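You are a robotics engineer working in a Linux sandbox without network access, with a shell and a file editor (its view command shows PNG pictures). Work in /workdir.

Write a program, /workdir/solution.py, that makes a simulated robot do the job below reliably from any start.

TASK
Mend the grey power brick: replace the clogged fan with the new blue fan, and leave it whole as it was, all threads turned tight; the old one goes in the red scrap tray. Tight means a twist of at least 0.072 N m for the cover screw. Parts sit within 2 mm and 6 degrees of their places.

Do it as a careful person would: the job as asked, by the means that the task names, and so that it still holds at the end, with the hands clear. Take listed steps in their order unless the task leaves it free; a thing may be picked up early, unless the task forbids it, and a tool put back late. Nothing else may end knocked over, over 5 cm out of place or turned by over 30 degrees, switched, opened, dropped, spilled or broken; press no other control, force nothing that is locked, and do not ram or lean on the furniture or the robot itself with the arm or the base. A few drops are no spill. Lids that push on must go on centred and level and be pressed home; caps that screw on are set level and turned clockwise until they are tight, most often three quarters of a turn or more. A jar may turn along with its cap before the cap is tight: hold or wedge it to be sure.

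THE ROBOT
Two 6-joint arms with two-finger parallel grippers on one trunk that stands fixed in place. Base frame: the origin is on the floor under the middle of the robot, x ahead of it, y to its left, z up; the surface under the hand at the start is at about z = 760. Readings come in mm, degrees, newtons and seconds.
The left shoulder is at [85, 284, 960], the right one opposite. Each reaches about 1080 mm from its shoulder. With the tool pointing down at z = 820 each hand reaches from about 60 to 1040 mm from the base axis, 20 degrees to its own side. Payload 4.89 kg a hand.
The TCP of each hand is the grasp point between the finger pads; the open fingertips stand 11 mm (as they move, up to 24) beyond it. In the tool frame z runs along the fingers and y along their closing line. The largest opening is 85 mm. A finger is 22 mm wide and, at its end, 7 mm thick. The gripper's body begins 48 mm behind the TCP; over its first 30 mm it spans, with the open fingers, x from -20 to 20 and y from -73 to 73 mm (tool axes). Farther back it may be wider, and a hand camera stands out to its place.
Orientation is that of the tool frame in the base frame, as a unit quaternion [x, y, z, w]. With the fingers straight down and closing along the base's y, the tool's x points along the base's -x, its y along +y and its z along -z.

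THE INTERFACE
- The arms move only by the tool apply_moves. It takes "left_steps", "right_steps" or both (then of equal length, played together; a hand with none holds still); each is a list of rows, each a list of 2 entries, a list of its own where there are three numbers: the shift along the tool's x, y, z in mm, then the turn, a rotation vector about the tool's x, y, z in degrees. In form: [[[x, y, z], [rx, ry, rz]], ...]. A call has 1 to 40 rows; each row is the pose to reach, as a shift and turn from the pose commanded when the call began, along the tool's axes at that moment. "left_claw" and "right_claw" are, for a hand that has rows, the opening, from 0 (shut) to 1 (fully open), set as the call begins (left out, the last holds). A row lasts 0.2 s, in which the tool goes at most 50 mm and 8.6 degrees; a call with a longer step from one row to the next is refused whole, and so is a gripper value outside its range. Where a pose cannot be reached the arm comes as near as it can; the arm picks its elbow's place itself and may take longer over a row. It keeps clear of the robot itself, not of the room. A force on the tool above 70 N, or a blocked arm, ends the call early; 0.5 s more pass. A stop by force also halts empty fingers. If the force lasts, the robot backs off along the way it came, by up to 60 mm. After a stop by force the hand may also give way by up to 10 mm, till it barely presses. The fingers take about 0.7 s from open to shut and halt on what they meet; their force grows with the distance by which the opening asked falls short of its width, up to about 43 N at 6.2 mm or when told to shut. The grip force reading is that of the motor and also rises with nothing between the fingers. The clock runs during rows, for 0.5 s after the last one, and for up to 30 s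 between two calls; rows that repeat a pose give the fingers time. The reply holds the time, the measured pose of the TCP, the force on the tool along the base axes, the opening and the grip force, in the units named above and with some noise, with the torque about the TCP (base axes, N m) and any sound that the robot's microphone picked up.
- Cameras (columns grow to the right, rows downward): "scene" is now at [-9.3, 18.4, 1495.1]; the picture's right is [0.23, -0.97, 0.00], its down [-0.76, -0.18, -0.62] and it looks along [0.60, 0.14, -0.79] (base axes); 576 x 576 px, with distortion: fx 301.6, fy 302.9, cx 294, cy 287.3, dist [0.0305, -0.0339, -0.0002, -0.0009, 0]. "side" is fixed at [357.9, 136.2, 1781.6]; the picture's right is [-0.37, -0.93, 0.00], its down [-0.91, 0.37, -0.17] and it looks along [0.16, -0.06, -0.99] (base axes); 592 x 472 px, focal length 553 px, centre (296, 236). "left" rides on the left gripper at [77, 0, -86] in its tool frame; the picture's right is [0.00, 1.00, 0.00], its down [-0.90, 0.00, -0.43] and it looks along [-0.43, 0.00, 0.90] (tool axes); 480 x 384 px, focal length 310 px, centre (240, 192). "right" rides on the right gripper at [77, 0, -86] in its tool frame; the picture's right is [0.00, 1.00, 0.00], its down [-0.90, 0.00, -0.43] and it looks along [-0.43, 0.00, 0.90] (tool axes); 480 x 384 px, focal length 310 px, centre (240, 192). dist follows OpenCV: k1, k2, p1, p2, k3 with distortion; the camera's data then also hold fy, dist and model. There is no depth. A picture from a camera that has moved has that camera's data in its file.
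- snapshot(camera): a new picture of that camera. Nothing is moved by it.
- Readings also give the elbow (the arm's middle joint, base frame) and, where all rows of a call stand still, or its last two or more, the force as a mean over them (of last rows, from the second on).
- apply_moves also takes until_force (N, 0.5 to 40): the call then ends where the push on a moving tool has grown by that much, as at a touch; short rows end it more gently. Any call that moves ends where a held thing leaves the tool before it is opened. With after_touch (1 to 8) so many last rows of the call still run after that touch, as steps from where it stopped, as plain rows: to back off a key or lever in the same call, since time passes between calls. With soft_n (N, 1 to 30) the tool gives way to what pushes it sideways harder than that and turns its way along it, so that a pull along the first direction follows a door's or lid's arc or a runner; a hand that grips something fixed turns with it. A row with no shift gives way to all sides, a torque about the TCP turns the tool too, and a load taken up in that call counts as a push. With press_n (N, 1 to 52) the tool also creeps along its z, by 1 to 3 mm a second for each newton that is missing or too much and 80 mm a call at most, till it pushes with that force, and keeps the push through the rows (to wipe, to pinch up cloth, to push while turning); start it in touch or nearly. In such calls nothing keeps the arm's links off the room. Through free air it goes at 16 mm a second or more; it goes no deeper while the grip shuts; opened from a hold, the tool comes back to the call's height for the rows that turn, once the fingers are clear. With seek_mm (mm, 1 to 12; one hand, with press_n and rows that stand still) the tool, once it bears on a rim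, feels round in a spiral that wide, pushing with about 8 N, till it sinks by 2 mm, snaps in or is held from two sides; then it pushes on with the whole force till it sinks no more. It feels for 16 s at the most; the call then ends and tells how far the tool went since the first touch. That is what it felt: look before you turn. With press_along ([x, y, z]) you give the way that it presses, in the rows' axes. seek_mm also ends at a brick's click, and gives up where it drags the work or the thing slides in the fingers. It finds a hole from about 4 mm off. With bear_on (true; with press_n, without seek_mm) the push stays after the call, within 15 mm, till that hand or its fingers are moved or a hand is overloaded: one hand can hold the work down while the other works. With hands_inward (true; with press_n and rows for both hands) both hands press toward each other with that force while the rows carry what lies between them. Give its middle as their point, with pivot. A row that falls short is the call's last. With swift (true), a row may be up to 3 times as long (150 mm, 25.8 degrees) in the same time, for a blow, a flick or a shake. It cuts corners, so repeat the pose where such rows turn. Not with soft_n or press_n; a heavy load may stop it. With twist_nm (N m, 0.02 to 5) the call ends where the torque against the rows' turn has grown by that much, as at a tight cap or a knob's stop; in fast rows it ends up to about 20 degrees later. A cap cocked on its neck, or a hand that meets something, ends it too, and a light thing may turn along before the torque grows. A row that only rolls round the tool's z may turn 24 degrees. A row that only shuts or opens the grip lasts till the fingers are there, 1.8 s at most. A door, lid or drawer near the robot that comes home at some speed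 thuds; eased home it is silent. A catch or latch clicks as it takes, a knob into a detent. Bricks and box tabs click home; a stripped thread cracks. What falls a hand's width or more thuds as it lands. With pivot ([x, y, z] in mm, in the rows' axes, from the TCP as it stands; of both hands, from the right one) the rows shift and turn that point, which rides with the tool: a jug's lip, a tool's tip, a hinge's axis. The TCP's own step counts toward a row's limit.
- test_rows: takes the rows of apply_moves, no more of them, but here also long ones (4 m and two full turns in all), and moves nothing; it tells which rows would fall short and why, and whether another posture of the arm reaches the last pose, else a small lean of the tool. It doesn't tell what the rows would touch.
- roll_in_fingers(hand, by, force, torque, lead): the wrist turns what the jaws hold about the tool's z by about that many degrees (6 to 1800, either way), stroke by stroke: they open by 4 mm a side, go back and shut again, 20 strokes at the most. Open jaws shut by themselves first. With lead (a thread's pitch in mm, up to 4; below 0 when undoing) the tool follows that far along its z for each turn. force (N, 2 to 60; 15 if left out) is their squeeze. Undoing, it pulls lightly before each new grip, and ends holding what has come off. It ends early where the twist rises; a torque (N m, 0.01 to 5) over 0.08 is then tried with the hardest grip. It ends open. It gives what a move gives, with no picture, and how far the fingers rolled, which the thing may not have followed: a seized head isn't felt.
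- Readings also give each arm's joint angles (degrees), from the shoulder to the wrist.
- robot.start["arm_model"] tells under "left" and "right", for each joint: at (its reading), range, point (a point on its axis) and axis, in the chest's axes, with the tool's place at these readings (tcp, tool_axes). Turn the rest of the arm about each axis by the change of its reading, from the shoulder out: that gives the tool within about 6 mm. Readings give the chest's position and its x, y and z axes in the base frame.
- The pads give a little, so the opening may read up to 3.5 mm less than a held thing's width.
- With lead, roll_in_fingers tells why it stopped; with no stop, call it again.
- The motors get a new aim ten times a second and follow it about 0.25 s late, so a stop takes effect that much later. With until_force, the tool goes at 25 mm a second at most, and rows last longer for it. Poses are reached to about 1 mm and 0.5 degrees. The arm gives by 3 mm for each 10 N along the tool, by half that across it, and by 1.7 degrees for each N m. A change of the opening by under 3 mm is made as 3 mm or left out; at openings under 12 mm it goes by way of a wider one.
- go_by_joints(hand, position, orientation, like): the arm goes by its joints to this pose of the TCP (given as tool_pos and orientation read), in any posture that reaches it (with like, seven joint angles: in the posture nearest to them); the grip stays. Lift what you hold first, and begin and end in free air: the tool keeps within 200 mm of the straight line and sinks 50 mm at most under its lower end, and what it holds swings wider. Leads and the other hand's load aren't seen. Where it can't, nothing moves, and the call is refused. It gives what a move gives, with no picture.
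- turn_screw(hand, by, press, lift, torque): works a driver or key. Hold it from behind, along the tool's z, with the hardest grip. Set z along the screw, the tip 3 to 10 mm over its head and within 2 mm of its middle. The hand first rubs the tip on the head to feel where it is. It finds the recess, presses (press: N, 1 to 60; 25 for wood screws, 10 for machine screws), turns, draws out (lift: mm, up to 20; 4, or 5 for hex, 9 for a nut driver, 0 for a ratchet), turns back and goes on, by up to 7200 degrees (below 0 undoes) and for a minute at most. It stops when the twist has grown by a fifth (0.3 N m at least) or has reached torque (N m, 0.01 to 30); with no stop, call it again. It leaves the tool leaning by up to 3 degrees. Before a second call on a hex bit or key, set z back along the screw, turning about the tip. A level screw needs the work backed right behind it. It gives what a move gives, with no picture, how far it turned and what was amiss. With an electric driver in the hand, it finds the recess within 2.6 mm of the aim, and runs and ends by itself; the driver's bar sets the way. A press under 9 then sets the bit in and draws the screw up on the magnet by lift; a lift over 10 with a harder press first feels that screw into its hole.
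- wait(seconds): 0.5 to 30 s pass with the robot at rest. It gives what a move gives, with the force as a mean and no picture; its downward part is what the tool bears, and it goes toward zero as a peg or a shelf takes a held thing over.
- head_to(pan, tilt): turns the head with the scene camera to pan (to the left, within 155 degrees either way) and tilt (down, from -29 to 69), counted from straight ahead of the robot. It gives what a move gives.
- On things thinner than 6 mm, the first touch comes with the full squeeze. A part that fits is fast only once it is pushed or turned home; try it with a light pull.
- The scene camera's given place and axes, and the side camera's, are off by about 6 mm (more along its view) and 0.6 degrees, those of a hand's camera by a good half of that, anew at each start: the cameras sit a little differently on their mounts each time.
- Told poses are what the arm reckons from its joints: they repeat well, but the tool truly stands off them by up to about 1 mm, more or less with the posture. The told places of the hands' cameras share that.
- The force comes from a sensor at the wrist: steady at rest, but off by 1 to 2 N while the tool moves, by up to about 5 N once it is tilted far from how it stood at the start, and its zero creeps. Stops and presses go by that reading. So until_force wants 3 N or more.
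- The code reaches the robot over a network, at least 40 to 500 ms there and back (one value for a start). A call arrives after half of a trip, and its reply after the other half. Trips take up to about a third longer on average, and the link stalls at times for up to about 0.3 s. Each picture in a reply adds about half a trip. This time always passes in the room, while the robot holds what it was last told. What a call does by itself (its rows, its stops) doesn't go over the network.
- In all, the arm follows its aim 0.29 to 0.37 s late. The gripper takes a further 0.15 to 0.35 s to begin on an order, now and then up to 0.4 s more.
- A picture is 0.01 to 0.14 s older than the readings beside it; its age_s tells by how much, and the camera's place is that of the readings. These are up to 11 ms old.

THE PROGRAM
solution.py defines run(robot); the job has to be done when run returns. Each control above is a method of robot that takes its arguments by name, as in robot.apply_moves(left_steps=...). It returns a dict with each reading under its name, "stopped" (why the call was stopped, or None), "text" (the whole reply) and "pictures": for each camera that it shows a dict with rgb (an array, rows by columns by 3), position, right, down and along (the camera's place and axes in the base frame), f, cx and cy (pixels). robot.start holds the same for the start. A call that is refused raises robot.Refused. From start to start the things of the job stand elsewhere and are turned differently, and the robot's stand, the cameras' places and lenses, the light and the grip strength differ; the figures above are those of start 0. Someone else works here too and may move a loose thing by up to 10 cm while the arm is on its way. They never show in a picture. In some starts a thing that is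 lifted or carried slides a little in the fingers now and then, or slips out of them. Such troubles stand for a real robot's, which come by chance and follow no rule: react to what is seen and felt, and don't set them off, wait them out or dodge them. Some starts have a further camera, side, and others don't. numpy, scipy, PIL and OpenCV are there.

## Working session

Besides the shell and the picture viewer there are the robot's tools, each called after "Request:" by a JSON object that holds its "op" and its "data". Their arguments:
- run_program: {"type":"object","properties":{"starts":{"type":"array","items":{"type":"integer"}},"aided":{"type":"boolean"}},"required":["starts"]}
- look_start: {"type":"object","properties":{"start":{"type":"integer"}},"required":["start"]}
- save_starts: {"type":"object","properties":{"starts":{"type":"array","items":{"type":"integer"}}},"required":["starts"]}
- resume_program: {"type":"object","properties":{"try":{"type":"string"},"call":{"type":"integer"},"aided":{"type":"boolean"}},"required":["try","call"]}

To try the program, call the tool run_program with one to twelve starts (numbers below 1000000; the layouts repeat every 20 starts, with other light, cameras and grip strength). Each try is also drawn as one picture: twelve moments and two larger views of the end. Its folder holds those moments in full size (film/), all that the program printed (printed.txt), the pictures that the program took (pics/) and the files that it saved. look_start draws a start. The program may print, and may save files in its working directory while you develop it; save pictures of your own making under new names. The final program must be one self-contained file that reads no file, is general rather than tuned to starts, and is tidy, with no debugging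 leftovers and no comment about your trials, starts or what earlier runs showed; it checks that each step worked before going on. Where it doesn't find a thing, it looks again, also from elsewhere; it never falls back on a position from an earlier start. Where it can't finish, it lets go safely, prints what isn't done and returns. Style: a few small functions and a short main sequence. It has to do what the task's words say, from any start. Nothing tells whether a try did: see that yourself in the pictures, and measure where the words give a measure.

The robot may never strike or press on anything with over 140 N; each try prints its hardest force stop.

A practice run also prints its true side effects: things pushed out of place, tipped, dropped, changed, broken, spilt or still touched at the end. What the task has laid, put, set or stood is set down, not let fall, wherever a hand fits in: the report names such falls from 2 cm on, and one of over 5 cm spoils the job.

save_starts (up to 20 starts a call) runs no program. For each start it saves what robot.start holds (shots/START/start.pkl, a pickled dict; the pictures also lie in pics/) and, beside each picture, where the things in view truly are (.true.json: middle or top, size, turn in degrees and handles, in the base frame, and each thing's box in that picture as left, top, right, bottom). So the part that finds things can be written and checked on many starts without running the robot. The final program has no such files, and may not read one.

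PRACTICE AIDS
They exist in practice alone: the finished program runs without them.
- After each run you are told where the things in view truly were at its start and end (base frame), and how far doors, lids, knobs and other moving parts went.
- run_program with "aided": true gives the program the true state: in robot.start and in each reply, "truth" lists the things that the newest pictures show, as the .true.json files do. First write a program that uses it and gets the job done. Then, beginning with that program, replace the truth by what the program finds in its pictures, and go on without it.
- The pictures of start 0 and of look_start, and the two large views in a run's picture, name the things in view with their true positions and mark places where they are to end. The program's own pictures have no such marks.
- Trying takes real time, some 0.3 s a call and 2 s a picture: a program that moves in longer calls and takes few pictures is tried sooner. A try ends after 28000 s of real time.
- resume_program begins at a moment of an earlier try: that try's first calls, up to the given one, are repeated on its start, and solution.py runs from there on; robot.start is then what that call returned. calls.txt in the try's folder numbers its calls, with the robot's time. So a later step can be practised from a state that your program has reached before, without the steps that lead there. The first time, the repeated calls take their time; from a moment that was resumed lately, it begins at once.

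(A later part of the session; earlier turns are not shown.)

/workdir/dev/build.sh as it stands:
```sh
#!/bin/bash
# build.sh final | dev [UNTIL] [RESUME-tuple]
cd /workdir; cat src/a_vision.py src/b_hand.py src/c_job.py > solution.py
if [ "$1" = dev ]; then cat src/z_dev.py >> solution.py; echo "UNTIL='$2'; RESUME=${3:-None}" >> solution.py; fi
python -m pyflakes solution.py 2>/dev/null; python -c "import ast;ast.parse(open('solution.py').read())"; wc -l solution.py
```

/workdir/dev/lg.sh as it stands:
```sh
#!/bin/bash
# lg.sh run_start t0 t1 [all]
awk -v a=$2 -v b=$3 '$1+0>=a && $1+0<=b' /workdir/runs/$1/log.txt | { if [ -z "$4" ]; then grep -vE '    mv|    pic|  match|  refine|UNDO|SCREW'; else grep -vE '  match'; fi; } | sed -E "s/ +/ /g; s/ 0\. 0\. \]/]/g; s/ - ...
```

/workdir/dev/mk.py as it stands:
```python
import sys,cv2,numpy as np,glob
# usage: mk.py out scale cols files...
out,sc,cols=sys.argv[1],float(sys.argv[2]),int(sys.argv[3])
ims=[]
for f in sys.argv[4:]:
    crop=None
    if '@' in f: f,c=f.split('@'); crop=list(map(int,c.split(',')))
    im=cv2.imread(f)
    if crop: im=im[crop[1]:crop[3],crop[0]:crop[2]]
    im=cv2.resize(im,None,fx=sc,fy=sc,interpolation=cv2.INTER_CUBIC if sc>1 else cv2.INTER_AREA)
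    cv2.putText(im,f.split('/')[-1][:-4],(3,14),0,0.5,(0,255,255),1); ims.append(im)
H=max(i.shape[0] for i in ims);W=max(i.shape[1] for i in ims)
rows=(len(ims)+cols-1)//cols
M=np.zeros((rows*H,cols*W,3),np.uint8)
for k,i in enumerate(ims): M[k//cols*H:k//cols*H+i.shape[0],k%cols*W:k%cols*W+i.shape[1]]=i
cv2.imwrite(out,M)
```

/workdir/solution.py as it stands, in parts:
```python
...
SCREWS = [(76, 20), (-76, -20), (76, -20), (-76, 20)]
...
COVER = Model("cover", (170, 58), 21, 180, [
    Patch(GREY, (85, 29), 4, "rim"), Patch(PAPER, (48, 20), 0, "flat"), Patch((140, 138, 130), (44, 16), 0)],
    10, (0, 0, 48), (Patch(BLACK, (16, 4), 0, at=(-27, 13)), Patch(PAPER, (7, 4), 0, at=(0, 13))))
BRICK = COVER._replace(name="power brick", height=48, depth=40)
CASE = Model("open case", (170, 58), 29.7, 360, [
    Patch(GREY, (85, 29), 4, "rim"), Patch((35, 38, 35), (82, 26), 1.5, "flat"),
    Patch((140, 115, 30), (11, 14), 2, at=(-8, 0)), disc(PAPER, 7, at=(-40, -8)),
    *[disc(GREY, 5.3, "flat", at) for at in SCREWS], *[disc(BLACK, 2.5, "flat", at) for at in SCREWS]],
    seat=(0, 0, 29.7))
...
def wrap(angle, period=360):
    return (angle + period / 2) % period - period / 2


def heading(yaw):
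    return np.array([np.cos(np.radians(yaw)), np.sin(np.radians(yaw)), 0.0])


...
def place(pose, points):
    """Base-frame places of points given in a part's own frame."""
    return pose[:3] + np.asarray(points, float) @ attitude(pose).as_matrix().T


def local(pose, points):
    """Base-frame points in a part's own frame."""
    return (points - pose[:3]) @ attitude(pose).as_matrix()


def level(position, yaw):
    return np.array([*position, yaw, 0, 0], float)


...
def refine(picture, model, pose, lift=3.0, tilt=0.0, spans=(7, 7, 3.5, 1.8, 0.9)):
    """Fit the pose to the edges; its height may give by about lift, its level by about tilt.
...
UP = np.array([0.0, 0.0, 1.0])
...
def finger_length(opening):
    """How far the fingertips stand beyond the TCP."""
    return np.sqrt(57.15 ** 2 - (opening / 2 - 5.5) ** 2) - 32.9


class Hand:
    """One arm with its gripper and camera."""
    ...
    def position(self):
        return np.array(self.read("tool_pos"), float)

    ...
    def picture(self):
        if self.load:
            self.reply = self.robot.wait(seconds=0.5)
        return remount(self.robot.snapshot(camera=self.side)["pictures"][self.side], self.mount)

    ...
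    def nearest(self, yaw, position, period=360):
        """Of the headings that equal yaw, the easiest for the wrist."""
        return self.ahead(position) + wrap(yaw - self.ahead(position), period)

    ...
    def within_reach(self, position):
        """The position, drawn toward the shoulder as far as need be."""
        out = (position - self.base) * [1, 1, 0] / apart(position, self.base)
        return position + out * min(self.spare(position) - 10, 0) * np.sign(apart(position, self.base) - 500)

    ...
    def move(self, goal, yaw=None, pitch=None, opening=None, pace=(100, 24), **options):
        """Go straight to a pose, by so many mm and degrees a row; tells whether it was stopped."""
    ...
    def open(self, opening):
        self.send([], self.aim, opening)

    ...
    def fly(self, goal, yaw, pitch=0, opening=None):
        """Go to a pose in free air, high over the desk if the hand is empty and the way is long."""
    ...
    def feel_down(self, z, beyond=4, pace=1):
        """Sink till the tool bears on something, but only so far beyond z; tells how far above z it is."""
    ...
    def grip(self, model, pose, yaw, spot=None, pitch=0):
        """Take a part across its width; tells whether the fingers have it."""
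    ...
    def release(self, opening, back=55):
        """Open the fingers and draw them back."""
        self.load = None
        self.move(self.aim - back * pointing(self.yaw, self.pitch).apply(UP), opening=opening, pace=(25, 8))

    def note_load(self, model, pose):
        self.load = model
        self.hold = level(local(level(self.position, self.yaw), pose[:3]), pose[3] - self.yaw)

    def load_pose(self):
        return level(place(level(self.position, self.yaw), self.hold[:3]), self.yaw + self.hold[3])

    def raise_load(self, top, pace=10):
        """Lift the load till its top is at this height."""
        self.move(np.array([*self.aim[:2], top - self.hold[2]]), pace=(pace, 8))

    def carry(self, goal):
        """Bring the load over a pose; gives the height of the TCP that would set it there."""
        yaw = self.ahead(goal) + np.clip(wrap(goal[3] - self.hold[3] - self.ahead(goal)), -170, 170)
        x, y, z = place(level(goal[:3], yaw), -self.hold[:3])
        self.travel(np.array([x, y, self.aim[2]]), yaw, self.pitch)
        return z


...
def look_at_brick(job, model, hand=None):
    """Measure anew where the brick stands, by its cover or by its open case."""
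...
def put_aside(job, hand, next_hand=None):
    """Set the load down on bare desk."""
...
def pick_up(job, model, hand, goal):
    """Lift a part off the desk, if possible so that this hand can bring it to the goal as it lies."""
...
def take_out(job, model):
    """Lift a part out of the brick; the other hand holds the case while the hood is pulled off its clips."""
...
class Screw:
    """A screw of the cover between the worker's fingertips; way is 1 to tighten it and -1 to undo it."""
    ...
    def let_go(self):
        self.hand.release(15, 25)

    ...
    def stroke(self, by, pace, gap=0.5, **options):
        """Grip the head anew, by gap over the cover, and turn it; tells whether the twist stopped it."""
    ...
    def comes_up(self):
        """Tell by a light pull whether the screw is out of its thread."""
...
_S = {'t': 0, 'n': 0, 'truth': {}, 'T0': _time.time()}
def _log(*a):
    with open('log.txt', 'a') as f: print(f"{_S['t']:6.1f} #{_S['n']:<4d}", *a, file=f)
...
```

```bash
cd /workdir && awk '$1+0>=340 && $1+0<=660' runs/051_start14/log.txt | grep -E " pic |UNDO|FREED" | sed -E "s/ +/ /g; s/'//g" | cut -c1-100 | tr '\n' ';'; p=runs/051_start14/pics; python dev/mk.py dev/a.png 1.0 3 $p/215_left.png $(ls $p/*_left.png | awk -F/ '{n=substr($4,1,3)+0} n>230 && n<275' | head -5) $(ls $p/*_left.png | awk -F/ '{n=substr($4,1,3)+0} n>370 && n<430' | sed -n '1p;4p;7p')
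```

```text
 347.2 #180 pic left 214_left.png; 347.2 #181 pic left 215_left.png; 349.1 #183 pic left 218_left.png; 359.0 #188 UNDO 1 {} False turned 329 past -1.0 brick -136.0 Tz 0.0 gf 36.5 z 0.7 ; 364.8 #193 UNDO 30 {twist_nm: 0.06} True turned 327 past 0.0 brick -136.0 Tz 0.04 gf 35.4 z 0.1 ; 371.9 #198 UNDO 30 {twist_nm: 0.06} True turned 311 past 4.0 brick -135.0 Tz -0.01 gf 35.9 z 1.1 ; 375.1 #201 FREED after 2; 379.5 #204 pic left 240_left.png; 389.2 #209 UNDO 1 {} False turned 329 past -1.0 brick -136.0 Tz -0.02 gf 35.8 z 0.1 ; 392.4 #212 FREED after 0; 396.8 #215 pic left 252_left.png; 406.8 #220 UNDO 1 {} False turned 329 past 1.0 brick -135.0 Tz 0.04 gf 36.0 z 0.6 ; 409.9 #223 FREED after 0; 414.1 #226 pic left 264_left.png; 424.0 #231 UNDO 1 {} False turned 329 past -2.0 brick -136.0 Tz 0.0 gf 35.1 z 0.2 ; 427.1 #234 FREED after 0; 431.6 #237 pic left 276_left.png; 434.1 #239 pic left 278_left.png; 457.9 #249 pic left 289_left.png; 462.9 #253 pic left 293_left.png; 462.9 #254 pic left 294_left.png; 473.3 #260 pic left 300_left.png; 477.1 #263 pic left 304_left.png; 487.2 #271 pic left 312_left.png; 487.2 #272 pic left 313_left.png; 488.6 #274 pic left 315_left.png; 498.7 #279 UNDO 1 {} False turned 329 past -1.0 brick -136.0 Tz 0.02 gf 35.9 z 0.1 ; 505.6 #284 UNDO 30 {twist_nm: 0.06} False turned 300 past -27.0 brick -136.0 Tz -0.01 gf 35.7 z 0.4; 508.8 #287 FREED after 1; 512.8 #290 pic left 332_left.png; 522.5 #295 UNDO 1 {} False turned 329 past 0.0 brick -136.0 Tz 0.0 gf 35.2 z 0.3 ; 525.6 #298 FREED after 0; 530.2 #301 pic left 344_left.png; 540.4 #306 UNDO 1 {} False turned 329 past -1.0 brick -136.0 Tz -0.11 gf 35.0 z 0.1 ; 543.5 #309 FREED after 0; 547.9 #312 pic left 355_left.png; 558.0 #317 UNDO 1 {} False turned 329 past -1.0 brick -136.0 Tz -0.07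 gf 35.6 z 0.2 ; 562.4 #320 FREED after 0; 567.0 #323 pic left 367_left.png; 569.3 #325 pic left 369_left.png; 571.3 #327 pic left 371_left.png; 595.7 #337 pic left 382_left.png; 598.2 #339 pic left 384_left.png; 600.1 #341 pic left 386_left.png; 605.2 #345 pic left 390_left.png; 605.2 #346 pic left 391_left.png; 616.5 #352 pic left 397_left.png; 620.3 #355 pic left 400_left.png; 636.0 #369 pic left 415_left.png; 636.0 #370 pic left 416_left.png; 637.5 #372 pic left 418_left.png; 647.4 #377 UNDO 1 {} False turned 329 past -2.0 brick -136.0 Tz -0.02 gf 35.8 z 0.1 ; 650.5 #380 FREED after 0; 655.3 #383 pic left 430_left.png;
```

View /workdir/dev/a.png

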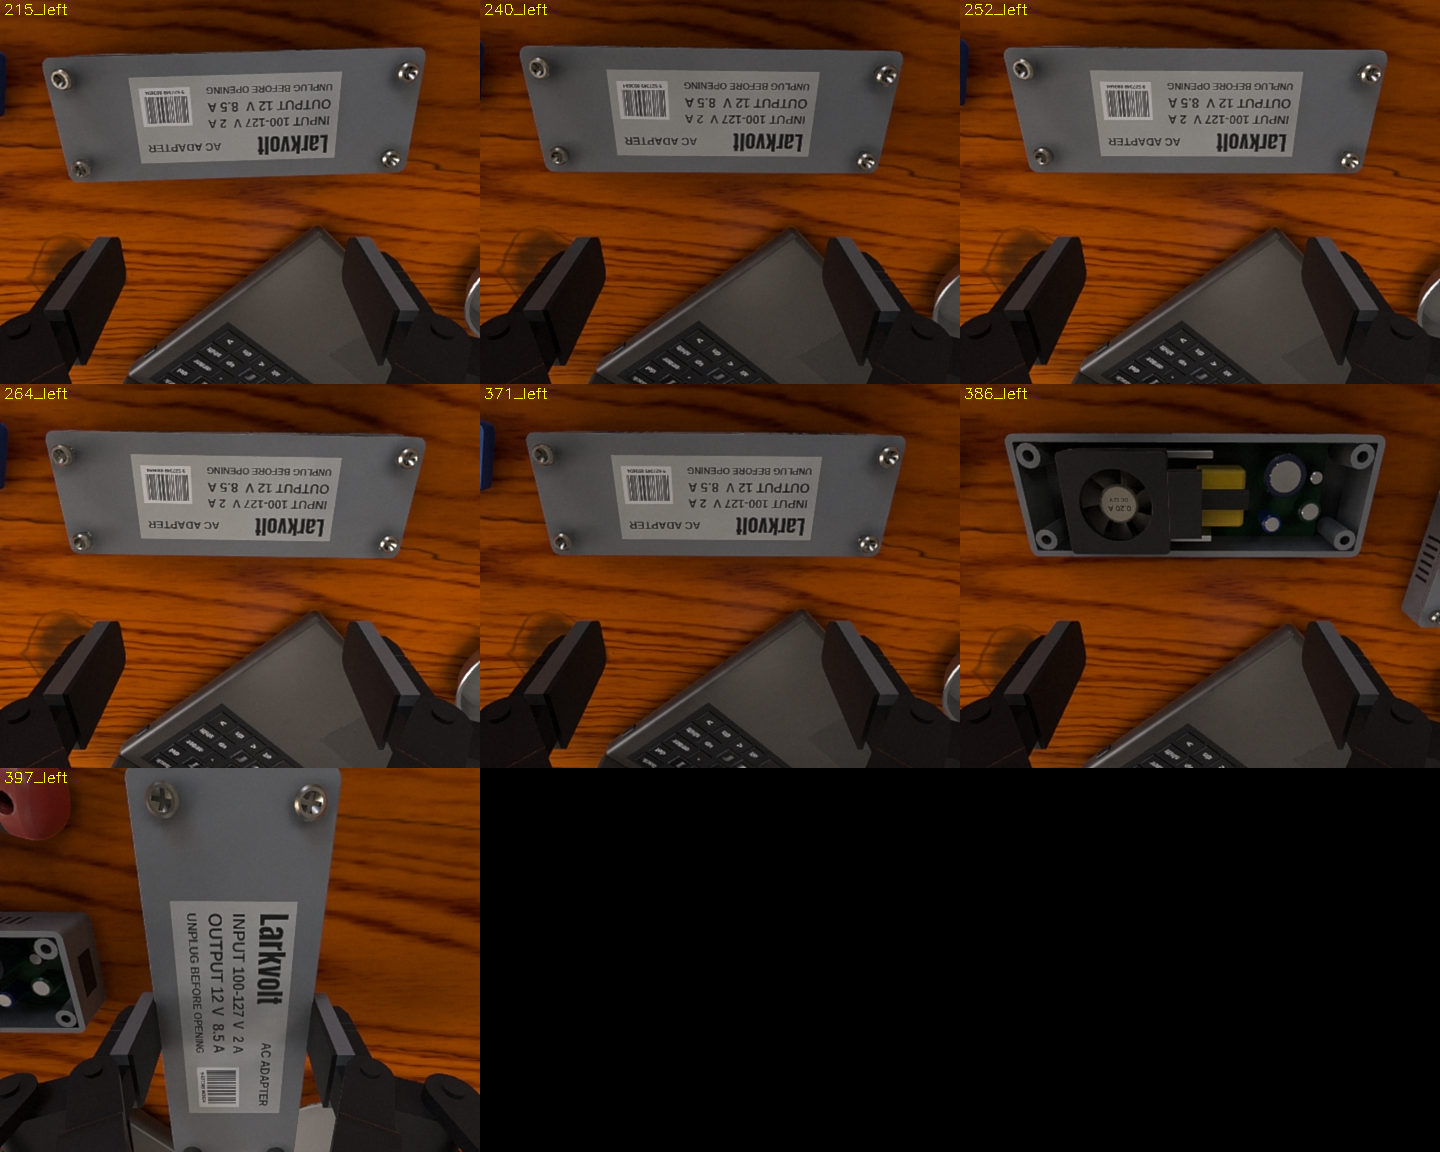

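```bash
cd /workdir && p=runs/051_start14/pics; python dev/mk.py dev/a.png 1.4 2 $p/391_left.png $p/400_left.png $p/416_left.png $p/430_left.png; W=150 dev/lg.sh 051_start14 620 637 all | grep mv | tail -5
```

```text
 629.9 #364 mv l 1 [702.0, 45.5, 824.5] j7 -115.5 F [0.2, 0.1, -0.5] Tz 0.0 op 57.9 gf 36.0 
 630.8 #365 mv l 1 [702.3, 45.1, 824.5] j7 -115.8 F [-0.3, 0.0, -0.7] Tz -0.01 op 57.9 gf 35.8 
 631.6 #366 mv l 1 [702.6, 45.4, 824.2] j7 -115.4 F [-0.4, 0.1, -0.6] Tz -0.01 op 57.9 gf 35.4 
 633.8 #367 mv l 4 {claw: 0.847} [702.4, 44.4, 879.8] j7 -115.2 F [0.0, 0.3, -0.9] Tz -0.01 op 72.0 gf 0.1 thud 
 636.0 #368 mv l 6 {swift: 1, claw: 1.0} [731.9, 14.9, 872.3] j7 -24.4 F [-0.7, 0.5, 0.0] Tz 0.02 op 85.1 gf 0.1 
```

View /workdir/dev/a.png

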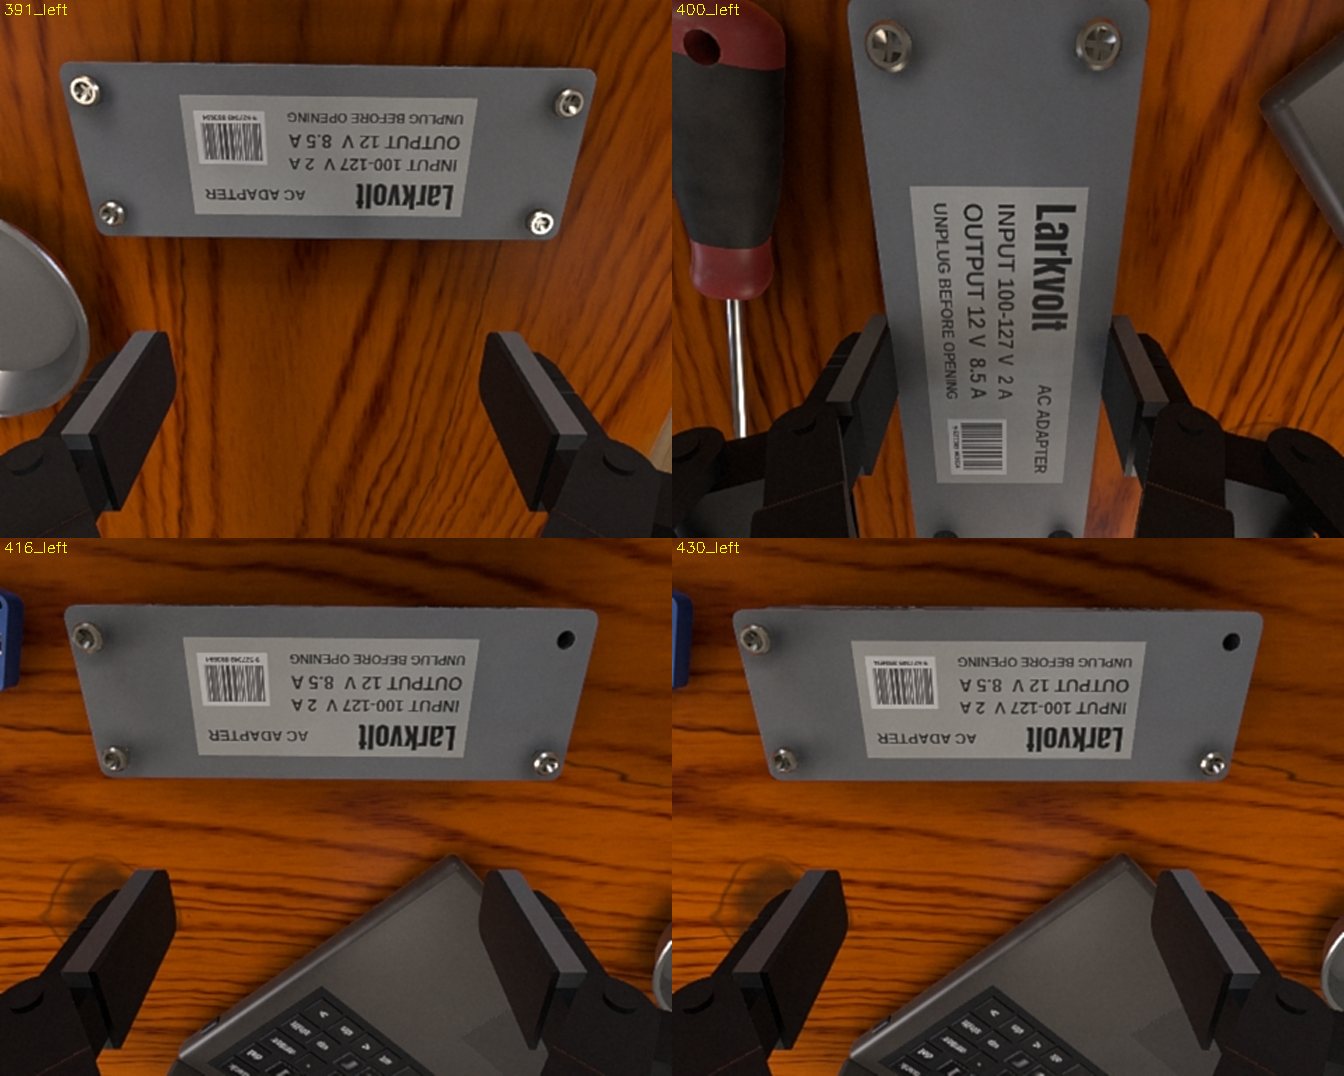

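```bash
cd /workdir && cat > dev/exp4.py <<'EOF'
_rng = np.random.default_rng()
def _d(a, b): return np.array([*local(a, b[:3]), wrap(b[3] - a[3])]).round(1)
def state(job):
    T = {}
    for h in job.hands:
        for t in job.robot.snapshot(camera=h.side).get('truth', []):
            if t['name'] in ('grey power brick', 'brick cover', 'cover screw'): T[t['name'], tuple(t['centre'])] = t
    T = list(T.values()); B = job.brick
    sc = sorted([(*np.round(local(B, np.array(t['centre']))).astype(int).tolist(), t['tilt']) for t in T if t['name'] == 'cover screw'], key=lambda s: (s[0] > 0, s[1] > 0))
    ot = ' '.join('%s z%.0f t%d' % (t['name'][-5:], t['centre'][2] - 760, t['tilt']) for t in T if t['name'] != 'cover screw')
    return sc, ot + ' ' + ' '.join('(%d %d %d t%d)' % s for s in sc)
def see_case(job):
    hand, seat = job.worker, job.seat(CASE)
    hand.raise_load(job.desk + 86)
    yaw = hand.nearest(seat[3] + 90, seat, 180); back = hand.yaw
    hand.fly(np.array([*seat[:2], hand.aim[2]]) + 42 * heading(yaw), yaw)
    ag, pose = refine(hand.picture(), CASE, seat, lift=0.3)
    kick = _d(seat, pose); job.brick = level([*pose[:2], job.desk], pose[3])
    return ag, kick
def descend(job, v):
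    hand, seat = job.worker, job.seat(COVER)
    hand.pitch = 0
    hand.carry(seat); hand.raise_load(seat[2] + 18)
    pic = hand.picture(); ag, pose = refine(pic, COVER, hand.load_pose(), tilt=3, spans=(3.5, 1.8, 0.9))
    hand.note_load(COVER, pose)
    tilts = pose[4:] * np.cos(np.radians(pose[3] - seat[3]))
    z = hand.carry(seat); x, y, _ = hand.aim
    return VAR[v](job, hand, seat, z, pose), tilts.round(1)
def straight(start, end, pace):
    def go(job, hand, seat, z, pose):
        hand.move(np.array([*hand.aim[:2], z + start]), pace=(5, 8)); hand.carry(seat)
        err = _d(seat, hand.load_pose())
        hand.move(np.array([*hand.aim[:2], z + end]), pace=(pace, 8))
        return f"err {err} gap {hand.position[2] - z:.1f} F {hand.force - hand.tare:.1f}"
    return go
VAR = {'S5': straight(7, 2.5, 1), 'F1': straight(9, 2.5, 20), 'F2': straight(15, 0, 20)}
def cycles(job):
    hand, holder = job.worker, job.worker.other
    take_out(job, COVER)
    spot = holder.within_reach(place(job.brick, (200, 0, 190)))
    holder.fly(spot, holder.nearest(job.brick[3] + 180, spot), -20, opening=85)
    Hand.give_way = lambda *a: None
    see_case(job)
    for k in range(CYCLES):
        v = VARIANTS[k % len(VARIANTS)]
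        txt, tilts = descend(job, v)
        sc, st = state(job); ok = len(sc) == 4 and all(s[2] <= 42 + round(760 - job.desk) + 0.5 and s[3] == 0 for s in sc)
        hand.raise_load(job.desk + 66, pace=2); pull = hand.tare - hand.force
        if pull > 3:
            _log('RESULT', v, 'OK ' if ok else 'BAD', txt, tilts, st, 'CASE CAME', pull)
            hand.feel_down(job.seat(COVER)[2] - hand.hold[2]); hand.release(72); holder.fly(holder.aim + 150 * UP + 100 * heading(job.brick[3]), holder.yaw, -20)
            for corner in SCREWS:
                screw = Screw(job, corner, -1); screw.stroke(1, 24)
                for _ in range(4):
                    if screw.comes_up(): break
                    screw.stroke(30, 5, twist_nm=0.06)
                screw.let_go()
            take_out(job, COVER); holder.fly(spot, holder.yaw, -20); see_case(job); continue
        ag, kick = see_case(job)
        _log('RESULT', v, 'OK ' if ok else 'BAD', txt, tilts, st, 'kick', kick, round(ag, 2))
        if not ok:
            sc, st = state(job); _log('   LIFTED', st)
        if hand.load and abs(tilts).max() > 1.5 or k % 6 == 5:
            holder.fly(holder.aim + 150 * UP + 100 * heading(job.brick[3]), holder.yaw, -20)
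            put_aside(job, hand); pick_up(job, COVER, hand, job.seat(COVER)); holder.fly(spot, holder.yaw, -20)
        if _S['t'] > TMAX: break
STEPS = [survey, make_room, get_bearings, undo_screws, cycles]
EOF
dev/build.sh dev && echo "EXP='/workdir/dev/exp4.py'; CYCLES=6; VARIANTS=['S5','F1','F2']; TMAX=1000" >> solution.py; grep -n "===== cycles" runs/051_start1[24]/log.txt | cut -c1-80; sed -i "s/^UNTIL=.*/UNTIL=''; RESUME=('051_*','cycles')/" solution.py
```

```text
1220 solution.py
runs/051_start12/log.txt:199: 310.6 #133  ===== cycles real 569 wer brick [785.0
runs/051_start14/log.txt:198: 276.2 #132  ===== cycles real 513 wer brick [706.0
```

Request:
{"op": "resume_program", "data": {"try": "051_start14", "call": 132, "aided": true}}

```text
start 14: the program ran to its end; ended at 646 s after 253 calls; force stops 0; side effects: none; picture: runs/052_start14/film.png
truly, at the start (base frame, mm): grey power brick middle [706.0, 53.0, 777.0], turned -138.0 degrees; new blue fan middle [579.0, -47.0, 765.0], turned 113.0 degrees; brick cover middle [706.0, 53.0, 797.0], turned -138.0 degrees; cover screw middle [750.0, 118.0, 799.0], turned -138.0 degrees; cover screw middle [776.0, 88.0, 799.0], turned -138.0 degrees; cover screw middle [636.0, 18.0, 799.0], turned -138.0 degrees; cover screw middle [662.0, -12.0, 799.0], turned -138.0 degrees; scrap top [438.0, -80.0, 764.0], turned 125.0 degrees; cleaning cloth middle [623.0, -343.0, 761.0], its own corners [[611.0, -229.0, 761.0], [513.0, -352.0, 761.0], [633.0, -453.0, 761.0], [732.0, -330.0, 761.0]], 100% lying open; cross screwdriver middle [623.0, 115.0, 775.0], turned -149.0 degrees; laptop power button middle [796.0, -161.0, 769.0], slid to -0.0 (shut 0.0, open 2.0); red scrap tray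 middle [438.0, -80.0, 771.0], turned 125.0 degrees; pen middle [718.0, -435.0, 765.0], turned -127.0 degrees; laptop lid middle [948.0, -237.0, 881.0], turned to 108.1 degrees (shut 0.0, open 125.0); stapler arm middle [819.0, -454.0, 801.0], turned to -0.0 degrees (shut 0.0, open 9.0); stapler middle [820.0, -453.0, 776.0], turned -123.0 degrees
truly, at the end (base frame, mm): grey power brick middle [709.0, 50.0, 777.0], turned -134.0 degrees; new blue fan middle [579.0, -47.0, 765.0], turned 113.0 degrees; brick cover middle [837.0, 167.0, 770.0], turned -74.0 degrees; air hood middle [689.0, 30.0, 799.0], turned -134.0 degrees; cover screw middle [805.0, 234.0, 777.0], turned 155.0 degrees; cover screw middle [837.0, 246.0, 773.0], turned -74.0 degrees; cover screw middle [838.0, 89.0, 773.0], turned -75.0 degrees; cover screw middle [866.0, 100.0, 784.0], turned 80.0 degrees; clogged fan middle [685.0, 25.0, 795.0], turned -134.0 degrees; scrap top [438.0, -80.0, 764.0], turned 125.0 degrees; red scrap tray middle [438.0, -80.0, 771.0], turned 125.0 degrees; parts dish middle [972.0, 103.0, 770.0], turned -135.0 degrees; cross screwdriver middle [623.0, 115.0, 775.0], turned -149.0 degrees; laptop power button middle [796.0, -161.0, 769.0], slid to -0.0 (shut 0.0, open 2.0); cleaning cloth middle [623.0, -343.0, 761.0], its own corners [[611.0, -229.0, 761.0], [513.0, -352.0, 761.0], [633.0, -453.0, 761.0], [732.0, -330.0, 761.0]], 100% lying open; laptop middle [956.0, -92.0, 768.0], turned 177.0 degrees
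truly, parts that move: laptop power button slides from 0 (shut) to 2 (open) mm: -0 at the start, -0 to -0 on the way, -0 at the end; laptop lid turns from 0 (shut) to 125 (open) degrees: 108.1 at the start, 108.1 to 108.1 on the way, 108.1 at the end; stapler arm turns from 0 (shut) to 9 (open) degrees: -0 at the start, -0 to -0 on the way, -0 at the end
resume (0.30000000000001137, '/workdir/runs/051_start14/log.txt')
done 635.1 real 1021
```

```bash
cd /workdir; grep -E "RESULT|LIFTED|RAISED|rescue|Error" runs/052_*/log.txt | sed -E 's/ +/ /g' | cut -c1-260
```

```text
 312.6 #24 RESULT S5 OK err [-0.1 -0. 7.3 0.1] gap 2.7 F -0.5 [0.5 0.4] brick z17 t0 cover z40 t1 (-76 -22 42 t0) (-77 19 42 t0) (75 -19 42 t0) (74 21 42 t0) CASE CAME 6.1
 419.2 #94 RESULT F1 OK err [0. 0.1 8.7 0.4] gap 2.5 F 0.2 [ 0.1 -0.2] brick z17 t0 cover z40 t0 (-77 -20 42 t0) (-76 19 42 t0) (75 -21 42 t0) (75 20 42 t0) CASE CAME 6.199999999999999
 532.7 #168 RESULT F2 BAD err [ 0. -0.2 15.1 0.1] gap 1.4 F -1.4 [ 0.1 -0.2] brick z17 t0 cover z39 t1 (-75 -21 42 t0) (-75 20 42 t0) (74 -19 43 t10) (77 19 42 t0) kick [-0.6 1. 0.1 0.3] 0.69
 532.7 #170 LIFTED brick z17 t0 cover z75 t2 (-20 -34 79 t2) (-19 117 73 t2) (21 -35 79 t2) (21 117 73 t2)
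 550.5 #185 RESULT S5 BAD err [-0.1 -0.1 6.9 -0. ] gap 2.3 F -0.3 [-1.5 -0. ] brick z17 t0 cover z40 t2 (-76 -21 42 t0) (-77 20 42 t0) (76 -19 44 t2) (76 -20 44 t2) (73 14 51 t28) (68 11 53 t51) kick [-0.1 0.5 0.1 0.4] 0.71
 550.5 #187 LIFTED brick z17 t0 cover z75 t2 (-19 -34 79 t2) (-21 117 75 t2) (11 -28 91 t85) (19 118 75 t2)
 567.7 #202 RESULT F1 BAD err [ 0.6 -0.1 8.5 0.1] gap 3.5 F 0.4 [-1.9 -0.2] brick z17 t0 cover z41 t2 (-76 -20 42 t0) (-76 19 42 t0) (76 -21 45 t2) (72 10 57 t85) kick [0.3 0.4 0.2 0.4] 0.7
 567.7 #204 LIFTED brick z17 t0 cover z76 t2 (-19 -33 80 t2) (-21 118 74 t2) (10 -29 92 t85) (18 119 74 t2)
 609.1 #232 RESULT F2 BAD err [ 0.1 0. 15.1 -0.1] gap 0.4 F -0.3 [-0.2 -0.3] brick z17 t0 cover z38 t0 (-73 -15 41 t4) (-76 19 42 t0) (76 -21 42 t0) (73 9 52 t86) kick [-0.3 0.3 0.3 0.2] 0.73
 609.1 #234 LIFTED brick z17 t0 cover z75 t0 (-19 -34 78 t0) (-13 114 79 t1) (9 -31 89 t86) (10 -30 89 t86) (19 119 76 t0)
```

```bash
cd /workdir && W=150 dev/lg.sh 052_start14 305 395 all | grep -vE "pic|refine|locate" | cut -c1-150 | head -70
```

```text
 306.0 #18 mv l 1 [705.2, 50.8, 835.4] j7 61.8 F [0.5, 0.1, -0.3] Tz -0.01 op 57.9 gf 35.6 
 306.0 #18 carry (left [705.68 50.62 807.82 222.57]) -> 817.72
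 307.4 #19 mv l 3 [705.0, 50.4, 825.1] j7 62.0 F [-0.2, -0.2, -0.6] Tz 0.01 op 57.9 gf 34.7 
 308.3 #20 mv l 1 [704.9, 50.5, 825.0] j7 62.0 F [-0.5, -0.3, -0.3] Tz 0.01 op 57.9 gf 35.4 
 308.3 #20 carry (left [705.68 50.62 807.82 222.57]) -> 817.72
 310.0 #21 mv l 5 [705.0, 50.7, 820.4] j7 61.9 F [-0.3, 0.3, -0.9] Tz 0.0 op 57.9 gf 35.6 
 312.6 #24 mv l 8 [704.8, 50.4, 835.3] j7 62.0 F [-0.1, 0.1, -6.5] Tz -0.02 op 57.9 gf 35.8 
 312.6 #24 RESULT S5 OK err [-0.1 -0. 7.3 0.1] gap 2.7 F -0.5 [0.5 0.4] brick z17 t0 cover z40 t1 (-76 -22 42 t0) (-77 19 42 t0) (75 -19 42 t0) (74 21
 313.9 #25 mv l 3 {until_force: 8} [705.0, 50.5, 824.0] j7 62.0 F [-0.1, 0.3, -5.2] Tz 0.01 op 57.9 gf 34.7 
 316.0 #26 mv l 11 {until_force: 4} [705.2, 50.7, 820.7] j7 61.9 F [0.7, 0.7, -3.5] Tz -0.02 op 57.9 gf 35.2 STOP 7  force on the tool changed by as m
 316.0 #26 feel_down (left 817.72) -> 2.98
 318.1 #27 mv l 4 {claw: 0.847} [704.7, 50.7, 875.7] j7 62.0 F [0.0, 0.3, -0.8] Tz -0.01 op 72.0 gf 0.1 
 319.4 #28 mv r 3 {swift: 1} [484.9, -151.8, 1100.3] j7 -29.1 F [0.2, 0.3, 1.2] Tz -0.02 op 85.1 gf 0.0 
 321.7 #29 mv l 6 {swift: 1, claw: 1.0} [733.8, 19.1, 872.3] j7 -26.6 F [-0.1, 0.5, -0.5] Tz -0.01 op 85.1 gf 0.0 
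 325.4 #31 mv l 8 {swift: 1, claw: 0.176} [663.8, -16.9, 845.8] j7 -165.0 F [-0.1, 0.3, 0.2] Tz 0.01 op 14.7 gf 0.1 
 326.5 #32 mv l 2 {until_force: 8} [664.5, -16.9, 837.8] j7 -165.0 F [0.1, 0.1, -0.2] Tz 0.01 op 14.7 gf 0.0 
 329.1 #33 mv l 10 {until_force: 4} [664.2, -17.0, 832.3] j7 -164.9 F [-0.1, -0.1, 1.1] Tz 0.01 op 14.7 gf 0.1 STOP 10  force on the tool changed by a
 329.1 #33 feel_down (left 832.03) -> 0.27
 330.2 #34 mv l 2 {claw: 0.176} [664.1, -16.2, 832.5] j7 -165.0 F [0.1, -0.2, 0.0] Tz -0.01 op 14.7 gf 0.0 
 331.9 #35 mv l 2 {claw: 0.0} [664.1, -16.2, 832.6] j7 -163.7 F [0.2, 0.0, -0.1] Tz -0.01 op 9.0 gf 35.8 
 331.9 #35 UNDO 1 {} False turned 329 past 1.0 brick -136.0 Tz -0.01 gf 35.8 z 0.3 
 332.8 #36 mv l 1 [664.5, -16.2, 835.6] j7 -163.9 F [-0.3, -0.2, -0.3] Tz 0.0 op 9.0 gf 35.7 
 333.7 #37 mv l 1 [664.6, -16.3, 833.0] j7 -163.9 F [0.1, 0.0, -0.1] Tz 0.01 op 9.0 gf 36.2 
 335.4 #38 mv l 1 {claw: 0.176} [664.6, -16.3, 833.0] j7 -163.9 F [-0.3, -0.2, -0.1] Tz 0.01 op 14.7 gf 0.1 
 335.4 #38 comes_up () -> True
 336.7 #39 mv l 3 {claw: 0.176} [664.3, -16.1, 857.1] j7 -163.9 F [0.0, -0.1, -0.6] Tz -0.02 op 14.7 gf 0.1 
 339.8 #40 mv l 8 {swift: 1, claw: 1.0} [735.0, 19.4, 872.7] j7 -26.0 F [-0.3, -0.1, -0.4] Tz -0.01 op 85.1 gf 0.1 
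 343.3 #42 mv l 8 {swift: 1, claw: 0.176} [747.4, 117.2, 846.2] j7 -165.3 F [-0.3, -0.5, -0.3] Tz -0.01 op 14.7 gf 0.0 
 344.4 #43 mv l 2 {until_force: 8} [747.4, 116.9, 838.0] j7 -165.2 F [-0.1, 0.0, 0.1] Tz 0.01 op 14.7 gf 0.1 
 346.9 #44 mv l 10 {until_force: 4} [747.1, 116.7, 832.2] j7 -165.2 F [-0.4, -0.7, 0.8] Tz -0.03 op 14.7 gf 0.0 STOP 9  force on the tool changed by a
 346.9 #44 feel_down (left 832.03) -> 0.17
 348.0 #45 mv l 2 {claw: 0.176} [747.0, 116.7, 832.3] j7 -164.7 F [-0.1, -0.4, 0.0] Tz -0.02 op 14.7 gf 0.1 
 349.5 #46 mv l 2 {claw: 0.0} [747.0, 116.7, 832.3] j7 -164.0 F [0.0, -0.6, -0.3] Tz -0.09 op 9.0 gf 36.0 
 349.5 #46 UNDO 1 {} False turned 329 past -2.0 brick -136.0 Tz -0.09 gf 36.0 z 0.1 
 350.4 #47 mv l 1 [748.0, 116.8, 835.1] j7 -163.9 F [-0.2, 0.0, 0.2] Tz -0.02 op 9.0 gf 35.5 
 351.4 #48 mv l 1 [747.0, 117.0, 832.3] j7 -164.1 F [0.6, 0.4, -0.4] Tz 0.01 op 9.0 gf 36.5 
 352.7 #49 mv l 1 {claw: 0.176} [747.0, 116.9, 832.5] j7 -164.1 F [-0.1, -0.2, -0.2] Tz 0.02 op 14.7 gf 0.1 
 352.7 #49 comes_up () -> True
 353.9 #50 mv l 2 {claw: 0.176} [747.3, 117.1, 857.6] j7 -163.9 F [0.1, 0.2, -0.3] Tz -0.01 op 14.7 gf 0.1 
 357.0 #51 mv l 8 {swift: 1, claw: 1.0} [734.5, 19.8, 872.5] j7 -25.4 F [0.1, 0.3, -0.2] Tz 0.0 op 85.1 gf 0.1 
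 360.6 #53 mv l 8 {swift: 1, claw: 0.176} [636.8, 12.5, 846.4] j7 -165.3 F [0.3, -0.3, -0.4] Tz -0.01 op 15.4 gf 0.0 
 361.7 #54 mv l 2 {until_force: 8} [636.7, 12.5, 837.9] j7 -165.1 F [-0.2, -0.2, 0.3] Tz 0.01 op 15.4 gf 0.1 
 364.1 #55 mv l 10 {until_force: 4} [637.0, 12.4, 832.3] j7 -165.1 F [-0.2, 0.2, 1.0] Tz 0.0 op 14.7 gf 0.1 STOP 9  force on the tool changed by as mu
 364.1 #55 feel_down (left 832.03) -> 0.27
 365.2 #56 mv l 2 {claw: 0.176} [637.0, 12.5, 832.3] j7 -165.2 F [-0.2, 0.1, -0.2] Tz 0.0 op 15.4 gf 0.1 
 366.7 #57 mv l 2 {claw: 0.0} [637.0, 12.5, 832.4] j7 -164.3 F [-0.5, 0.2, -0.1] Tz 0.0 op 9.0 gf 35.7 
 366.7 #57 UNDO 1 {} False turned 329 past -2.0 brick -136.0 Tz 0.0 gf 35.7 z 0.1 
 367.6 #58 mv l 1 [637.2, 12.4, 835.8] j7 -164.1 F [-0.2, 0.1, -0.3] Tz -0.03 op 9.0 gf 36.2 
 368.5 #59 mv l 1 [636.3, 12.6, 832.5] j7 -164.3 F [0.9, 0.3, -0.1] Tz -0.01 op 9.0 gf 36.4 
 369.8 #60 mv l 1 {claw: 0.176} [636.3, 12.6, 832.5] j7 -164.3 F [-0.3, 0.0, -0.5] Tz -0.01 op 14.7 gf 0.1 
 369.8 #60 comes_up () -> True
 370.9 #61 mv l 2 {claw: 0.176} [636.1, 11.4, 857.3] j7 -164.1 F [-0.2, 0.3, -0.8] Tz 0.0 op 14.7 gf 0.1 
 373.9 #62 mv l 8 {swift: 1, claw: 1.0} [734.5, 19.8, 873.2] j7 -25.5 F [-0.7, -0.1, -0.4] Tz 0.0 op 85.1 gf 0.0 
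 377.5 #64 mv l 8 {swift: 1, claw: 0.176} [774.5, 87.3, 845.4] j7 -165.2 F [-0.3, -0.2, -0.2] Tz -0.02 op 15.4 gf 0.0 
 378.6 #65 mv l 2 {until_force: 8} [774.3, 87.2, 838.0] j7 -165.0 F [-0.3, -0.4, 0.2] Tz -0.01 op 15.4 gf 0.0 
 380.9 #66 mv l 10 {until_force: 4} [774.4, 86.9, 832.2] j7 -165.0 F [-0.3, -0.1, 0.7] Tz 0.0 op 15.4 gf 0.1 STOP 9  force on the tool changed by as m
 380.9 #66 feel_down (left 832.03) -> 0.17
 382.0 #67 mv l 2 {claw: 0.176} [773.7, 89.0, 832.4] j7 -165.2 F [-0.6, 0.2, 0.5] Tz 0.0 op 15.4 gf 0.1 
 383.5 #68 mv l 2 {claw: 0.0} [773.8, 89.0, 832.5] j7 -164.2 F [-0.3, 0.4, 0.0] Tz -0.03 op 9.0 gf 36.0 
 383.5 #68 UNDO 1 {} False turned 329 past -1.0 brick -136.0 Tz -0.03 gf 36.0 z 0.3 
 384.4 #69 mv l 1 [774.1, 88.8, 836.0] j7 -164.1 F [-0.5, -0.1, -0.3] Tz -0.02 op 9.0 gf 35.8 
 385.3 #70 mv l 1 [774.1, 89.1, 832.5] j7 -164.1 F [-0.3, 0.2, -0.3] Tz 0.01 op 9.0 gf 36.0 
 386.6 #71 mv l 1 {claw: 0.176} [773.8, 88.8, 832.4] j7 -164.1 F [-0.1, 0.2, -0.2] Tz 0.0 op 14.7 gf 0.0 
 386.6 #71 comes_up () -> True
 387.9 #72 mv l 3 {claw: 0.176} [773.8, 88.5, 857.4] j7 -164.2 F [-0.3, 0.7, -0.9] Tz -0.01 op 14.7 gf 0.0 
 391.0 #73 mv l 8 {swift: 1, claw: 1.0} [734.1, 18.9, 872.5] j7 -25.3 F [-0.4, 0.3, -0.3] Tz 0.0 op 85.1 gf 0.1 
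 393.7 #75 mv l 6 {swift: 1, claw: 0.847} [705.7, 50.7, 871.8] j7 63.3 F [0.3, -0.5, -0.4] Tz 0.0 op 72.3 gf 0.1 
```

```bash
cd /workdir && cat > dev/exp5.py <<'EOF'
def _d(a, b): return np.array([*local(a, b[:3]), wrap(b[3] - a[3])]).round(1)
def state(job, hands=None):
    T = {}
    for h in hands or job.hands:
        for t in job.robot.snapshot(camera=h.side).get('truth', []):
            if t['name'] in ('grey power brick', 'brick cover', 'cover screw'): T[t['name'], tuple(t['centre'])] = t
    T = list(T.values()); B = job.brick; hs = np.sign(np.cos(np.radians(job.worker.yaw - B[3])))
    sc = sorted([(*np.round(local(B, np.array(t['centre']))).astype(int).tolist(), t['tilt']) for t in T if t['name'] == 'cover screw'], key=lambda s: (s[0] > 0, s[1] > 0))
    ot = ' '.join('%s %d %d z%.0f y%d t%d' % (t['name'][-5:-4], *np.round(local(B, np.array(t['centre']))[:2]), t['centre'][2] - 760, round(wrap(t['yaw'] - B[3])), t['tilt']) for t in T if t['name'] != 'cover screw')
    return sc, ot + ' ' + ' '.join('(%d %d %d t%d)' % s for s in sc)
def see_case(job):
    hand, seat = job.worker, job.seat(CASE)
    hand.raise_load(job.desk + 86)
    yaw = hand.nearest(seat[3] + 90, seat, 180)
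    hand.fly(np.array([*seat[:2], hand.aim[2]]) + 42 * heading(yaw), yaw)
    ag, pose = refine(hand.picture(), CASE, seat, lift=0.3)
    job.brick = level([*pose[:2], job.desk], pose[3])
def in_hand(hand, guess):
    ag, pose = refine(hand.picture(), COVER, guess, tilt=3, spans=(3.5, 1.8, 0.9))
    hand.note_load(COVER, level(place(pose, (0, 0, -11)) + 11 * UP, pose[3]))
    return pose
def book(job, k):
    hand, seat = job.worker, job.seat(COVER)
    hand.carry(seat); hand.raise_load(seat[2] + 20)
    s = np.sign(np.cos(np.radians(hand.yaw - seat[3])))
    pose = in_hand(hand, hand.load_pose()); sag = -s * pose[4]
    hand.move(hand.aim, pitch=sag - TILT)
    pose = in_hand(hand, pose); tilt0 = -s * pose[4]
    z = hand.carry(seat)
    hand.move(np.array([*hand.aim[:2], z + 7 + 1.33 * TILT]), pace=(5, 8)); hand.carry(seat)
    err = _d(seat, hand.load_pose()); txt = f"s {s:.0f} sag {sag:.1f} tilt {tilt0:.1f} roll {pose[5]:.1f} err {err}"
    if STOP:
        hand.move(np.array([*hand.aim[:2], z + 3.2 + 1.33 * TILT]), pace=(PACE, 8))
        p = refine(hand.picture(), COVER, hand.load_pose(), tilt=3, spans=(3.5, 1.8, 0.9))[1]
        _log('  FIRST', f"tilt {-s * p[4]:.1f} roll {p[5]:.1f} F {hand.force - hand.tare:.1f}", _d(seat, p), state(job, [hand.other])[1])
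    hand.move(np.array([*hand.aim[:2], z + 1.3 - 0.96 * tilt0]), pace=(PACE, 8))
    return txt + f" gap {hand.position[2] - z + 0.96 * tilt0:.1f} F {hand.force - hand.tare:.1f}"
def quick_free(job):
    hand = job.worker; look_at_brick(job, BRICK); n = []
    for corner in (SCREWS[0], SCREWS[2], SCREWS[1], SCREWS[3]):
        spot = place(job.seat(BRICK), (*corner, finger_length(15)))
        hand.move(np.array([*hand.aim[:2], spot[2] + 14]), opening=15); hand.move(spot + 14 * UP)
        gap = hand.feel_down(spot[2]); hand.move(spot + (gap + 0.5) * UP); hand.open(0)
        a = hand.aim; hand.move(a + 2.5 * UP); n.append(round(hand.tare - hand.force, 1)); hand.move(a); hand.open(15)
    hand.release(15, 25); return n
def cycles(job):
    hand, holder = job.worker, job.worker.other
    look_at_brick(job, BRICK)
    Hand.give_way = lambda *a: None
    for k in range(CYCLES):
        seat = job.seat(COVER); yaw = hand.nearest(seat[3], seat, 180)
        if not hand.grip(COVER, seat, yaw, seat[:3] + (finger_length(58) - 10) * UP + END * heading(yaw)): break
        hand.raise_load(job.desk + 66, pace=2)
        if hand.tare - hand.force > 3:
            _log('RESULT case came', hand.tare - hand.force); hand.feel_down(seat[2] - hand.hold[2]); hand.release(72); quick_free(job); continue
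        see_case(job)
        spot = holder.within_reach(place(job.brick, (240, 0, 200)))
        holder.fly(spot, holder.nearest(job.brick[3] + 180, spot), -25, opening=85)
        before = job.seat(COVER)
        txt = book(job, k)
        hand.release(72); hand.pitch = 0
        holder.fly(holder.aim + 100 * UP + 100 * heading(job.brick[3]), holder.yaw, -20)
        look_at_brick(job, BRICK)
        sc, st = state(job, [hand]); ok = len(sc) == 4 and all(s[2] <= 42.5 and s[3] == 0 for s in sc)
        _log('RESULT', 'OK ' if ok else 'BAD', txt, 'kick', _d(before, job.seat(COVER)), '' if ok else st)
        if _S['t'] > TMAX or k == CYCLES - 1: break
        n = quick_free(job); look_at_brick(job, BRICK)
        if not ok: _log('  FREED', n, state(job, [hand])[1])
STEPS = [survey, make_room, get_bearings, undo_screws, cycles]
EOF
dev/build.sh dev "" "('051_*','cycles')" && echo "EXP='/workdir/dev/exp5.py'; CYCLES=4; TMAX=1000; END=55; TILT=2; PACE=1; STOP=True" >> solution.py
```

```text
1220 solution.py
```

Request:
{"op": "resume_program", "data": {"try": "051_start14", "call": 132, "aided": true}}

```text
start 14: the program ran to its end; ended at 594 s after 248 calls; force stops 0; side effects: none; picture: runs/053_start14/film.png
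truly, at the start (base frame, mm): grey power brick middle [706.0, 53.0, 777.0], turned -138.0 degrees; new blue fan middle [579.0, -47.0, 765.0], turned 113.0 degrees; brick cover middle [706.0, 53.0, 797.0], turned -138.0 degrees; cover screw middle [750.0, 118.0, 799.0], turned -138.0 degrees; cover screw middle [776.0, 88.0, 799.0], turned -138.0 degrees; cover screw middle [636.0, 18.0, 799.0], turned -138.0 degrees; cover screw middle [662.0, -12.0, 799.0], turned -138.0 degrees; scrap top [438.0, -80.0, 764.0], turned 125.0 degrees; cleaning cloth middle [623.0, -343.0, 761.0], its own corners [[611.0, -229.0, 761.0], [513.0, -352.0, 761.0], [633.0, -453.0, 761.0], [732.0, -330.0, 761.0]], 100% lying open; cross screwdriver middle [623.0, 115.0, 775.0], turned -149.0 degrees; laptop power button middle [796.0, -161.0, 769.0], slid to -0.0 (shut 0.0, open 2.0); red scrap tray middle [438.0, -80.0, 771.0], turned 125.0 degrees; pen middle [718.0, -435.0, 765.0], turned -127.0 degrees; laptop lid middle [948.0, -237.0, 881.0], turned to 108.1 degrees (shut 0.0, open 125.0); stapler arm middle [819.0, -454.0, 801.0], turned to -0.0 degrees (shut 0.0, open 9.0); stapler middle [820.0, -453.0, 776.0], turned -123.0 degrees
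truly, at the end (base frame, mm): grey power brick middle [709.0, 47.0, 777.0], turned -139.0 degrees; new blue fan middle [579.0, -47.0, 765.0], turned 113.0 degrees; brick cover middle [709.0, 48.0, 800.0], turned -139.0 degrees; cover screw middle [753.0, 119.0, 803.0], turned 18.0 degrees; cover screw middle [779.0, 83.0, 802.0], turned -139.0 degrees; cover screw middle [633.0, 11.0, 803.0], turned 172.0 degrees; cover screw middle [665.0, -18.0, 802.0], turned 113.0 degrees; scrap top [438.0, -80.0, 764.0], turned 125.0 degrees; red scrap tray middle [438.0, -80.0, 771.0], turned 125.0 degrees; cross screwdriver middle [623.0, 115.0, 775.0], turned -149.0 degrees; laptop power button middle [796.0, -161.0, 769.0], slid to -0.0 (shut 0.0, open 2.0); laptop lid middle [948.0, -237.0, 881.0], turned to 108.1 degrees (shut 0.0, open 125.0); laptop middle [956.0, -92.0, 768.0], turned 177.0 degrees; parts dish middle [972.0, 103.0, 770.0], turned -135.0 degrees; cleaning cloth middle [623.0, -343.0, 761.0], its own corners [[611.0, -229.0, 761.0], [513.0, -352.0, 761.0], [633.0, -453.0, 761.0], [732.0, -330.0, 761.0]], 100% lying open
truly, parts that move: laptop power button slides from 0 (shut) to 2 (open) mm: -0 at the start, -0 to -0 on the way, -0 at the end; laptop lid turns from 0 (shut) to 125 (open) degrees: 108.1 at the start, 108.1 to 108.1 on the way, 108.1 at the end; stapler arm turns from 0 (shut) to 9 (open) degrees: -0 at the start, -0 to -0 on the way, -0 at the end
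resume (0.30000000000001137, '/workdir/runs/051_start14/log.txt')
done 589.8 real 479
```

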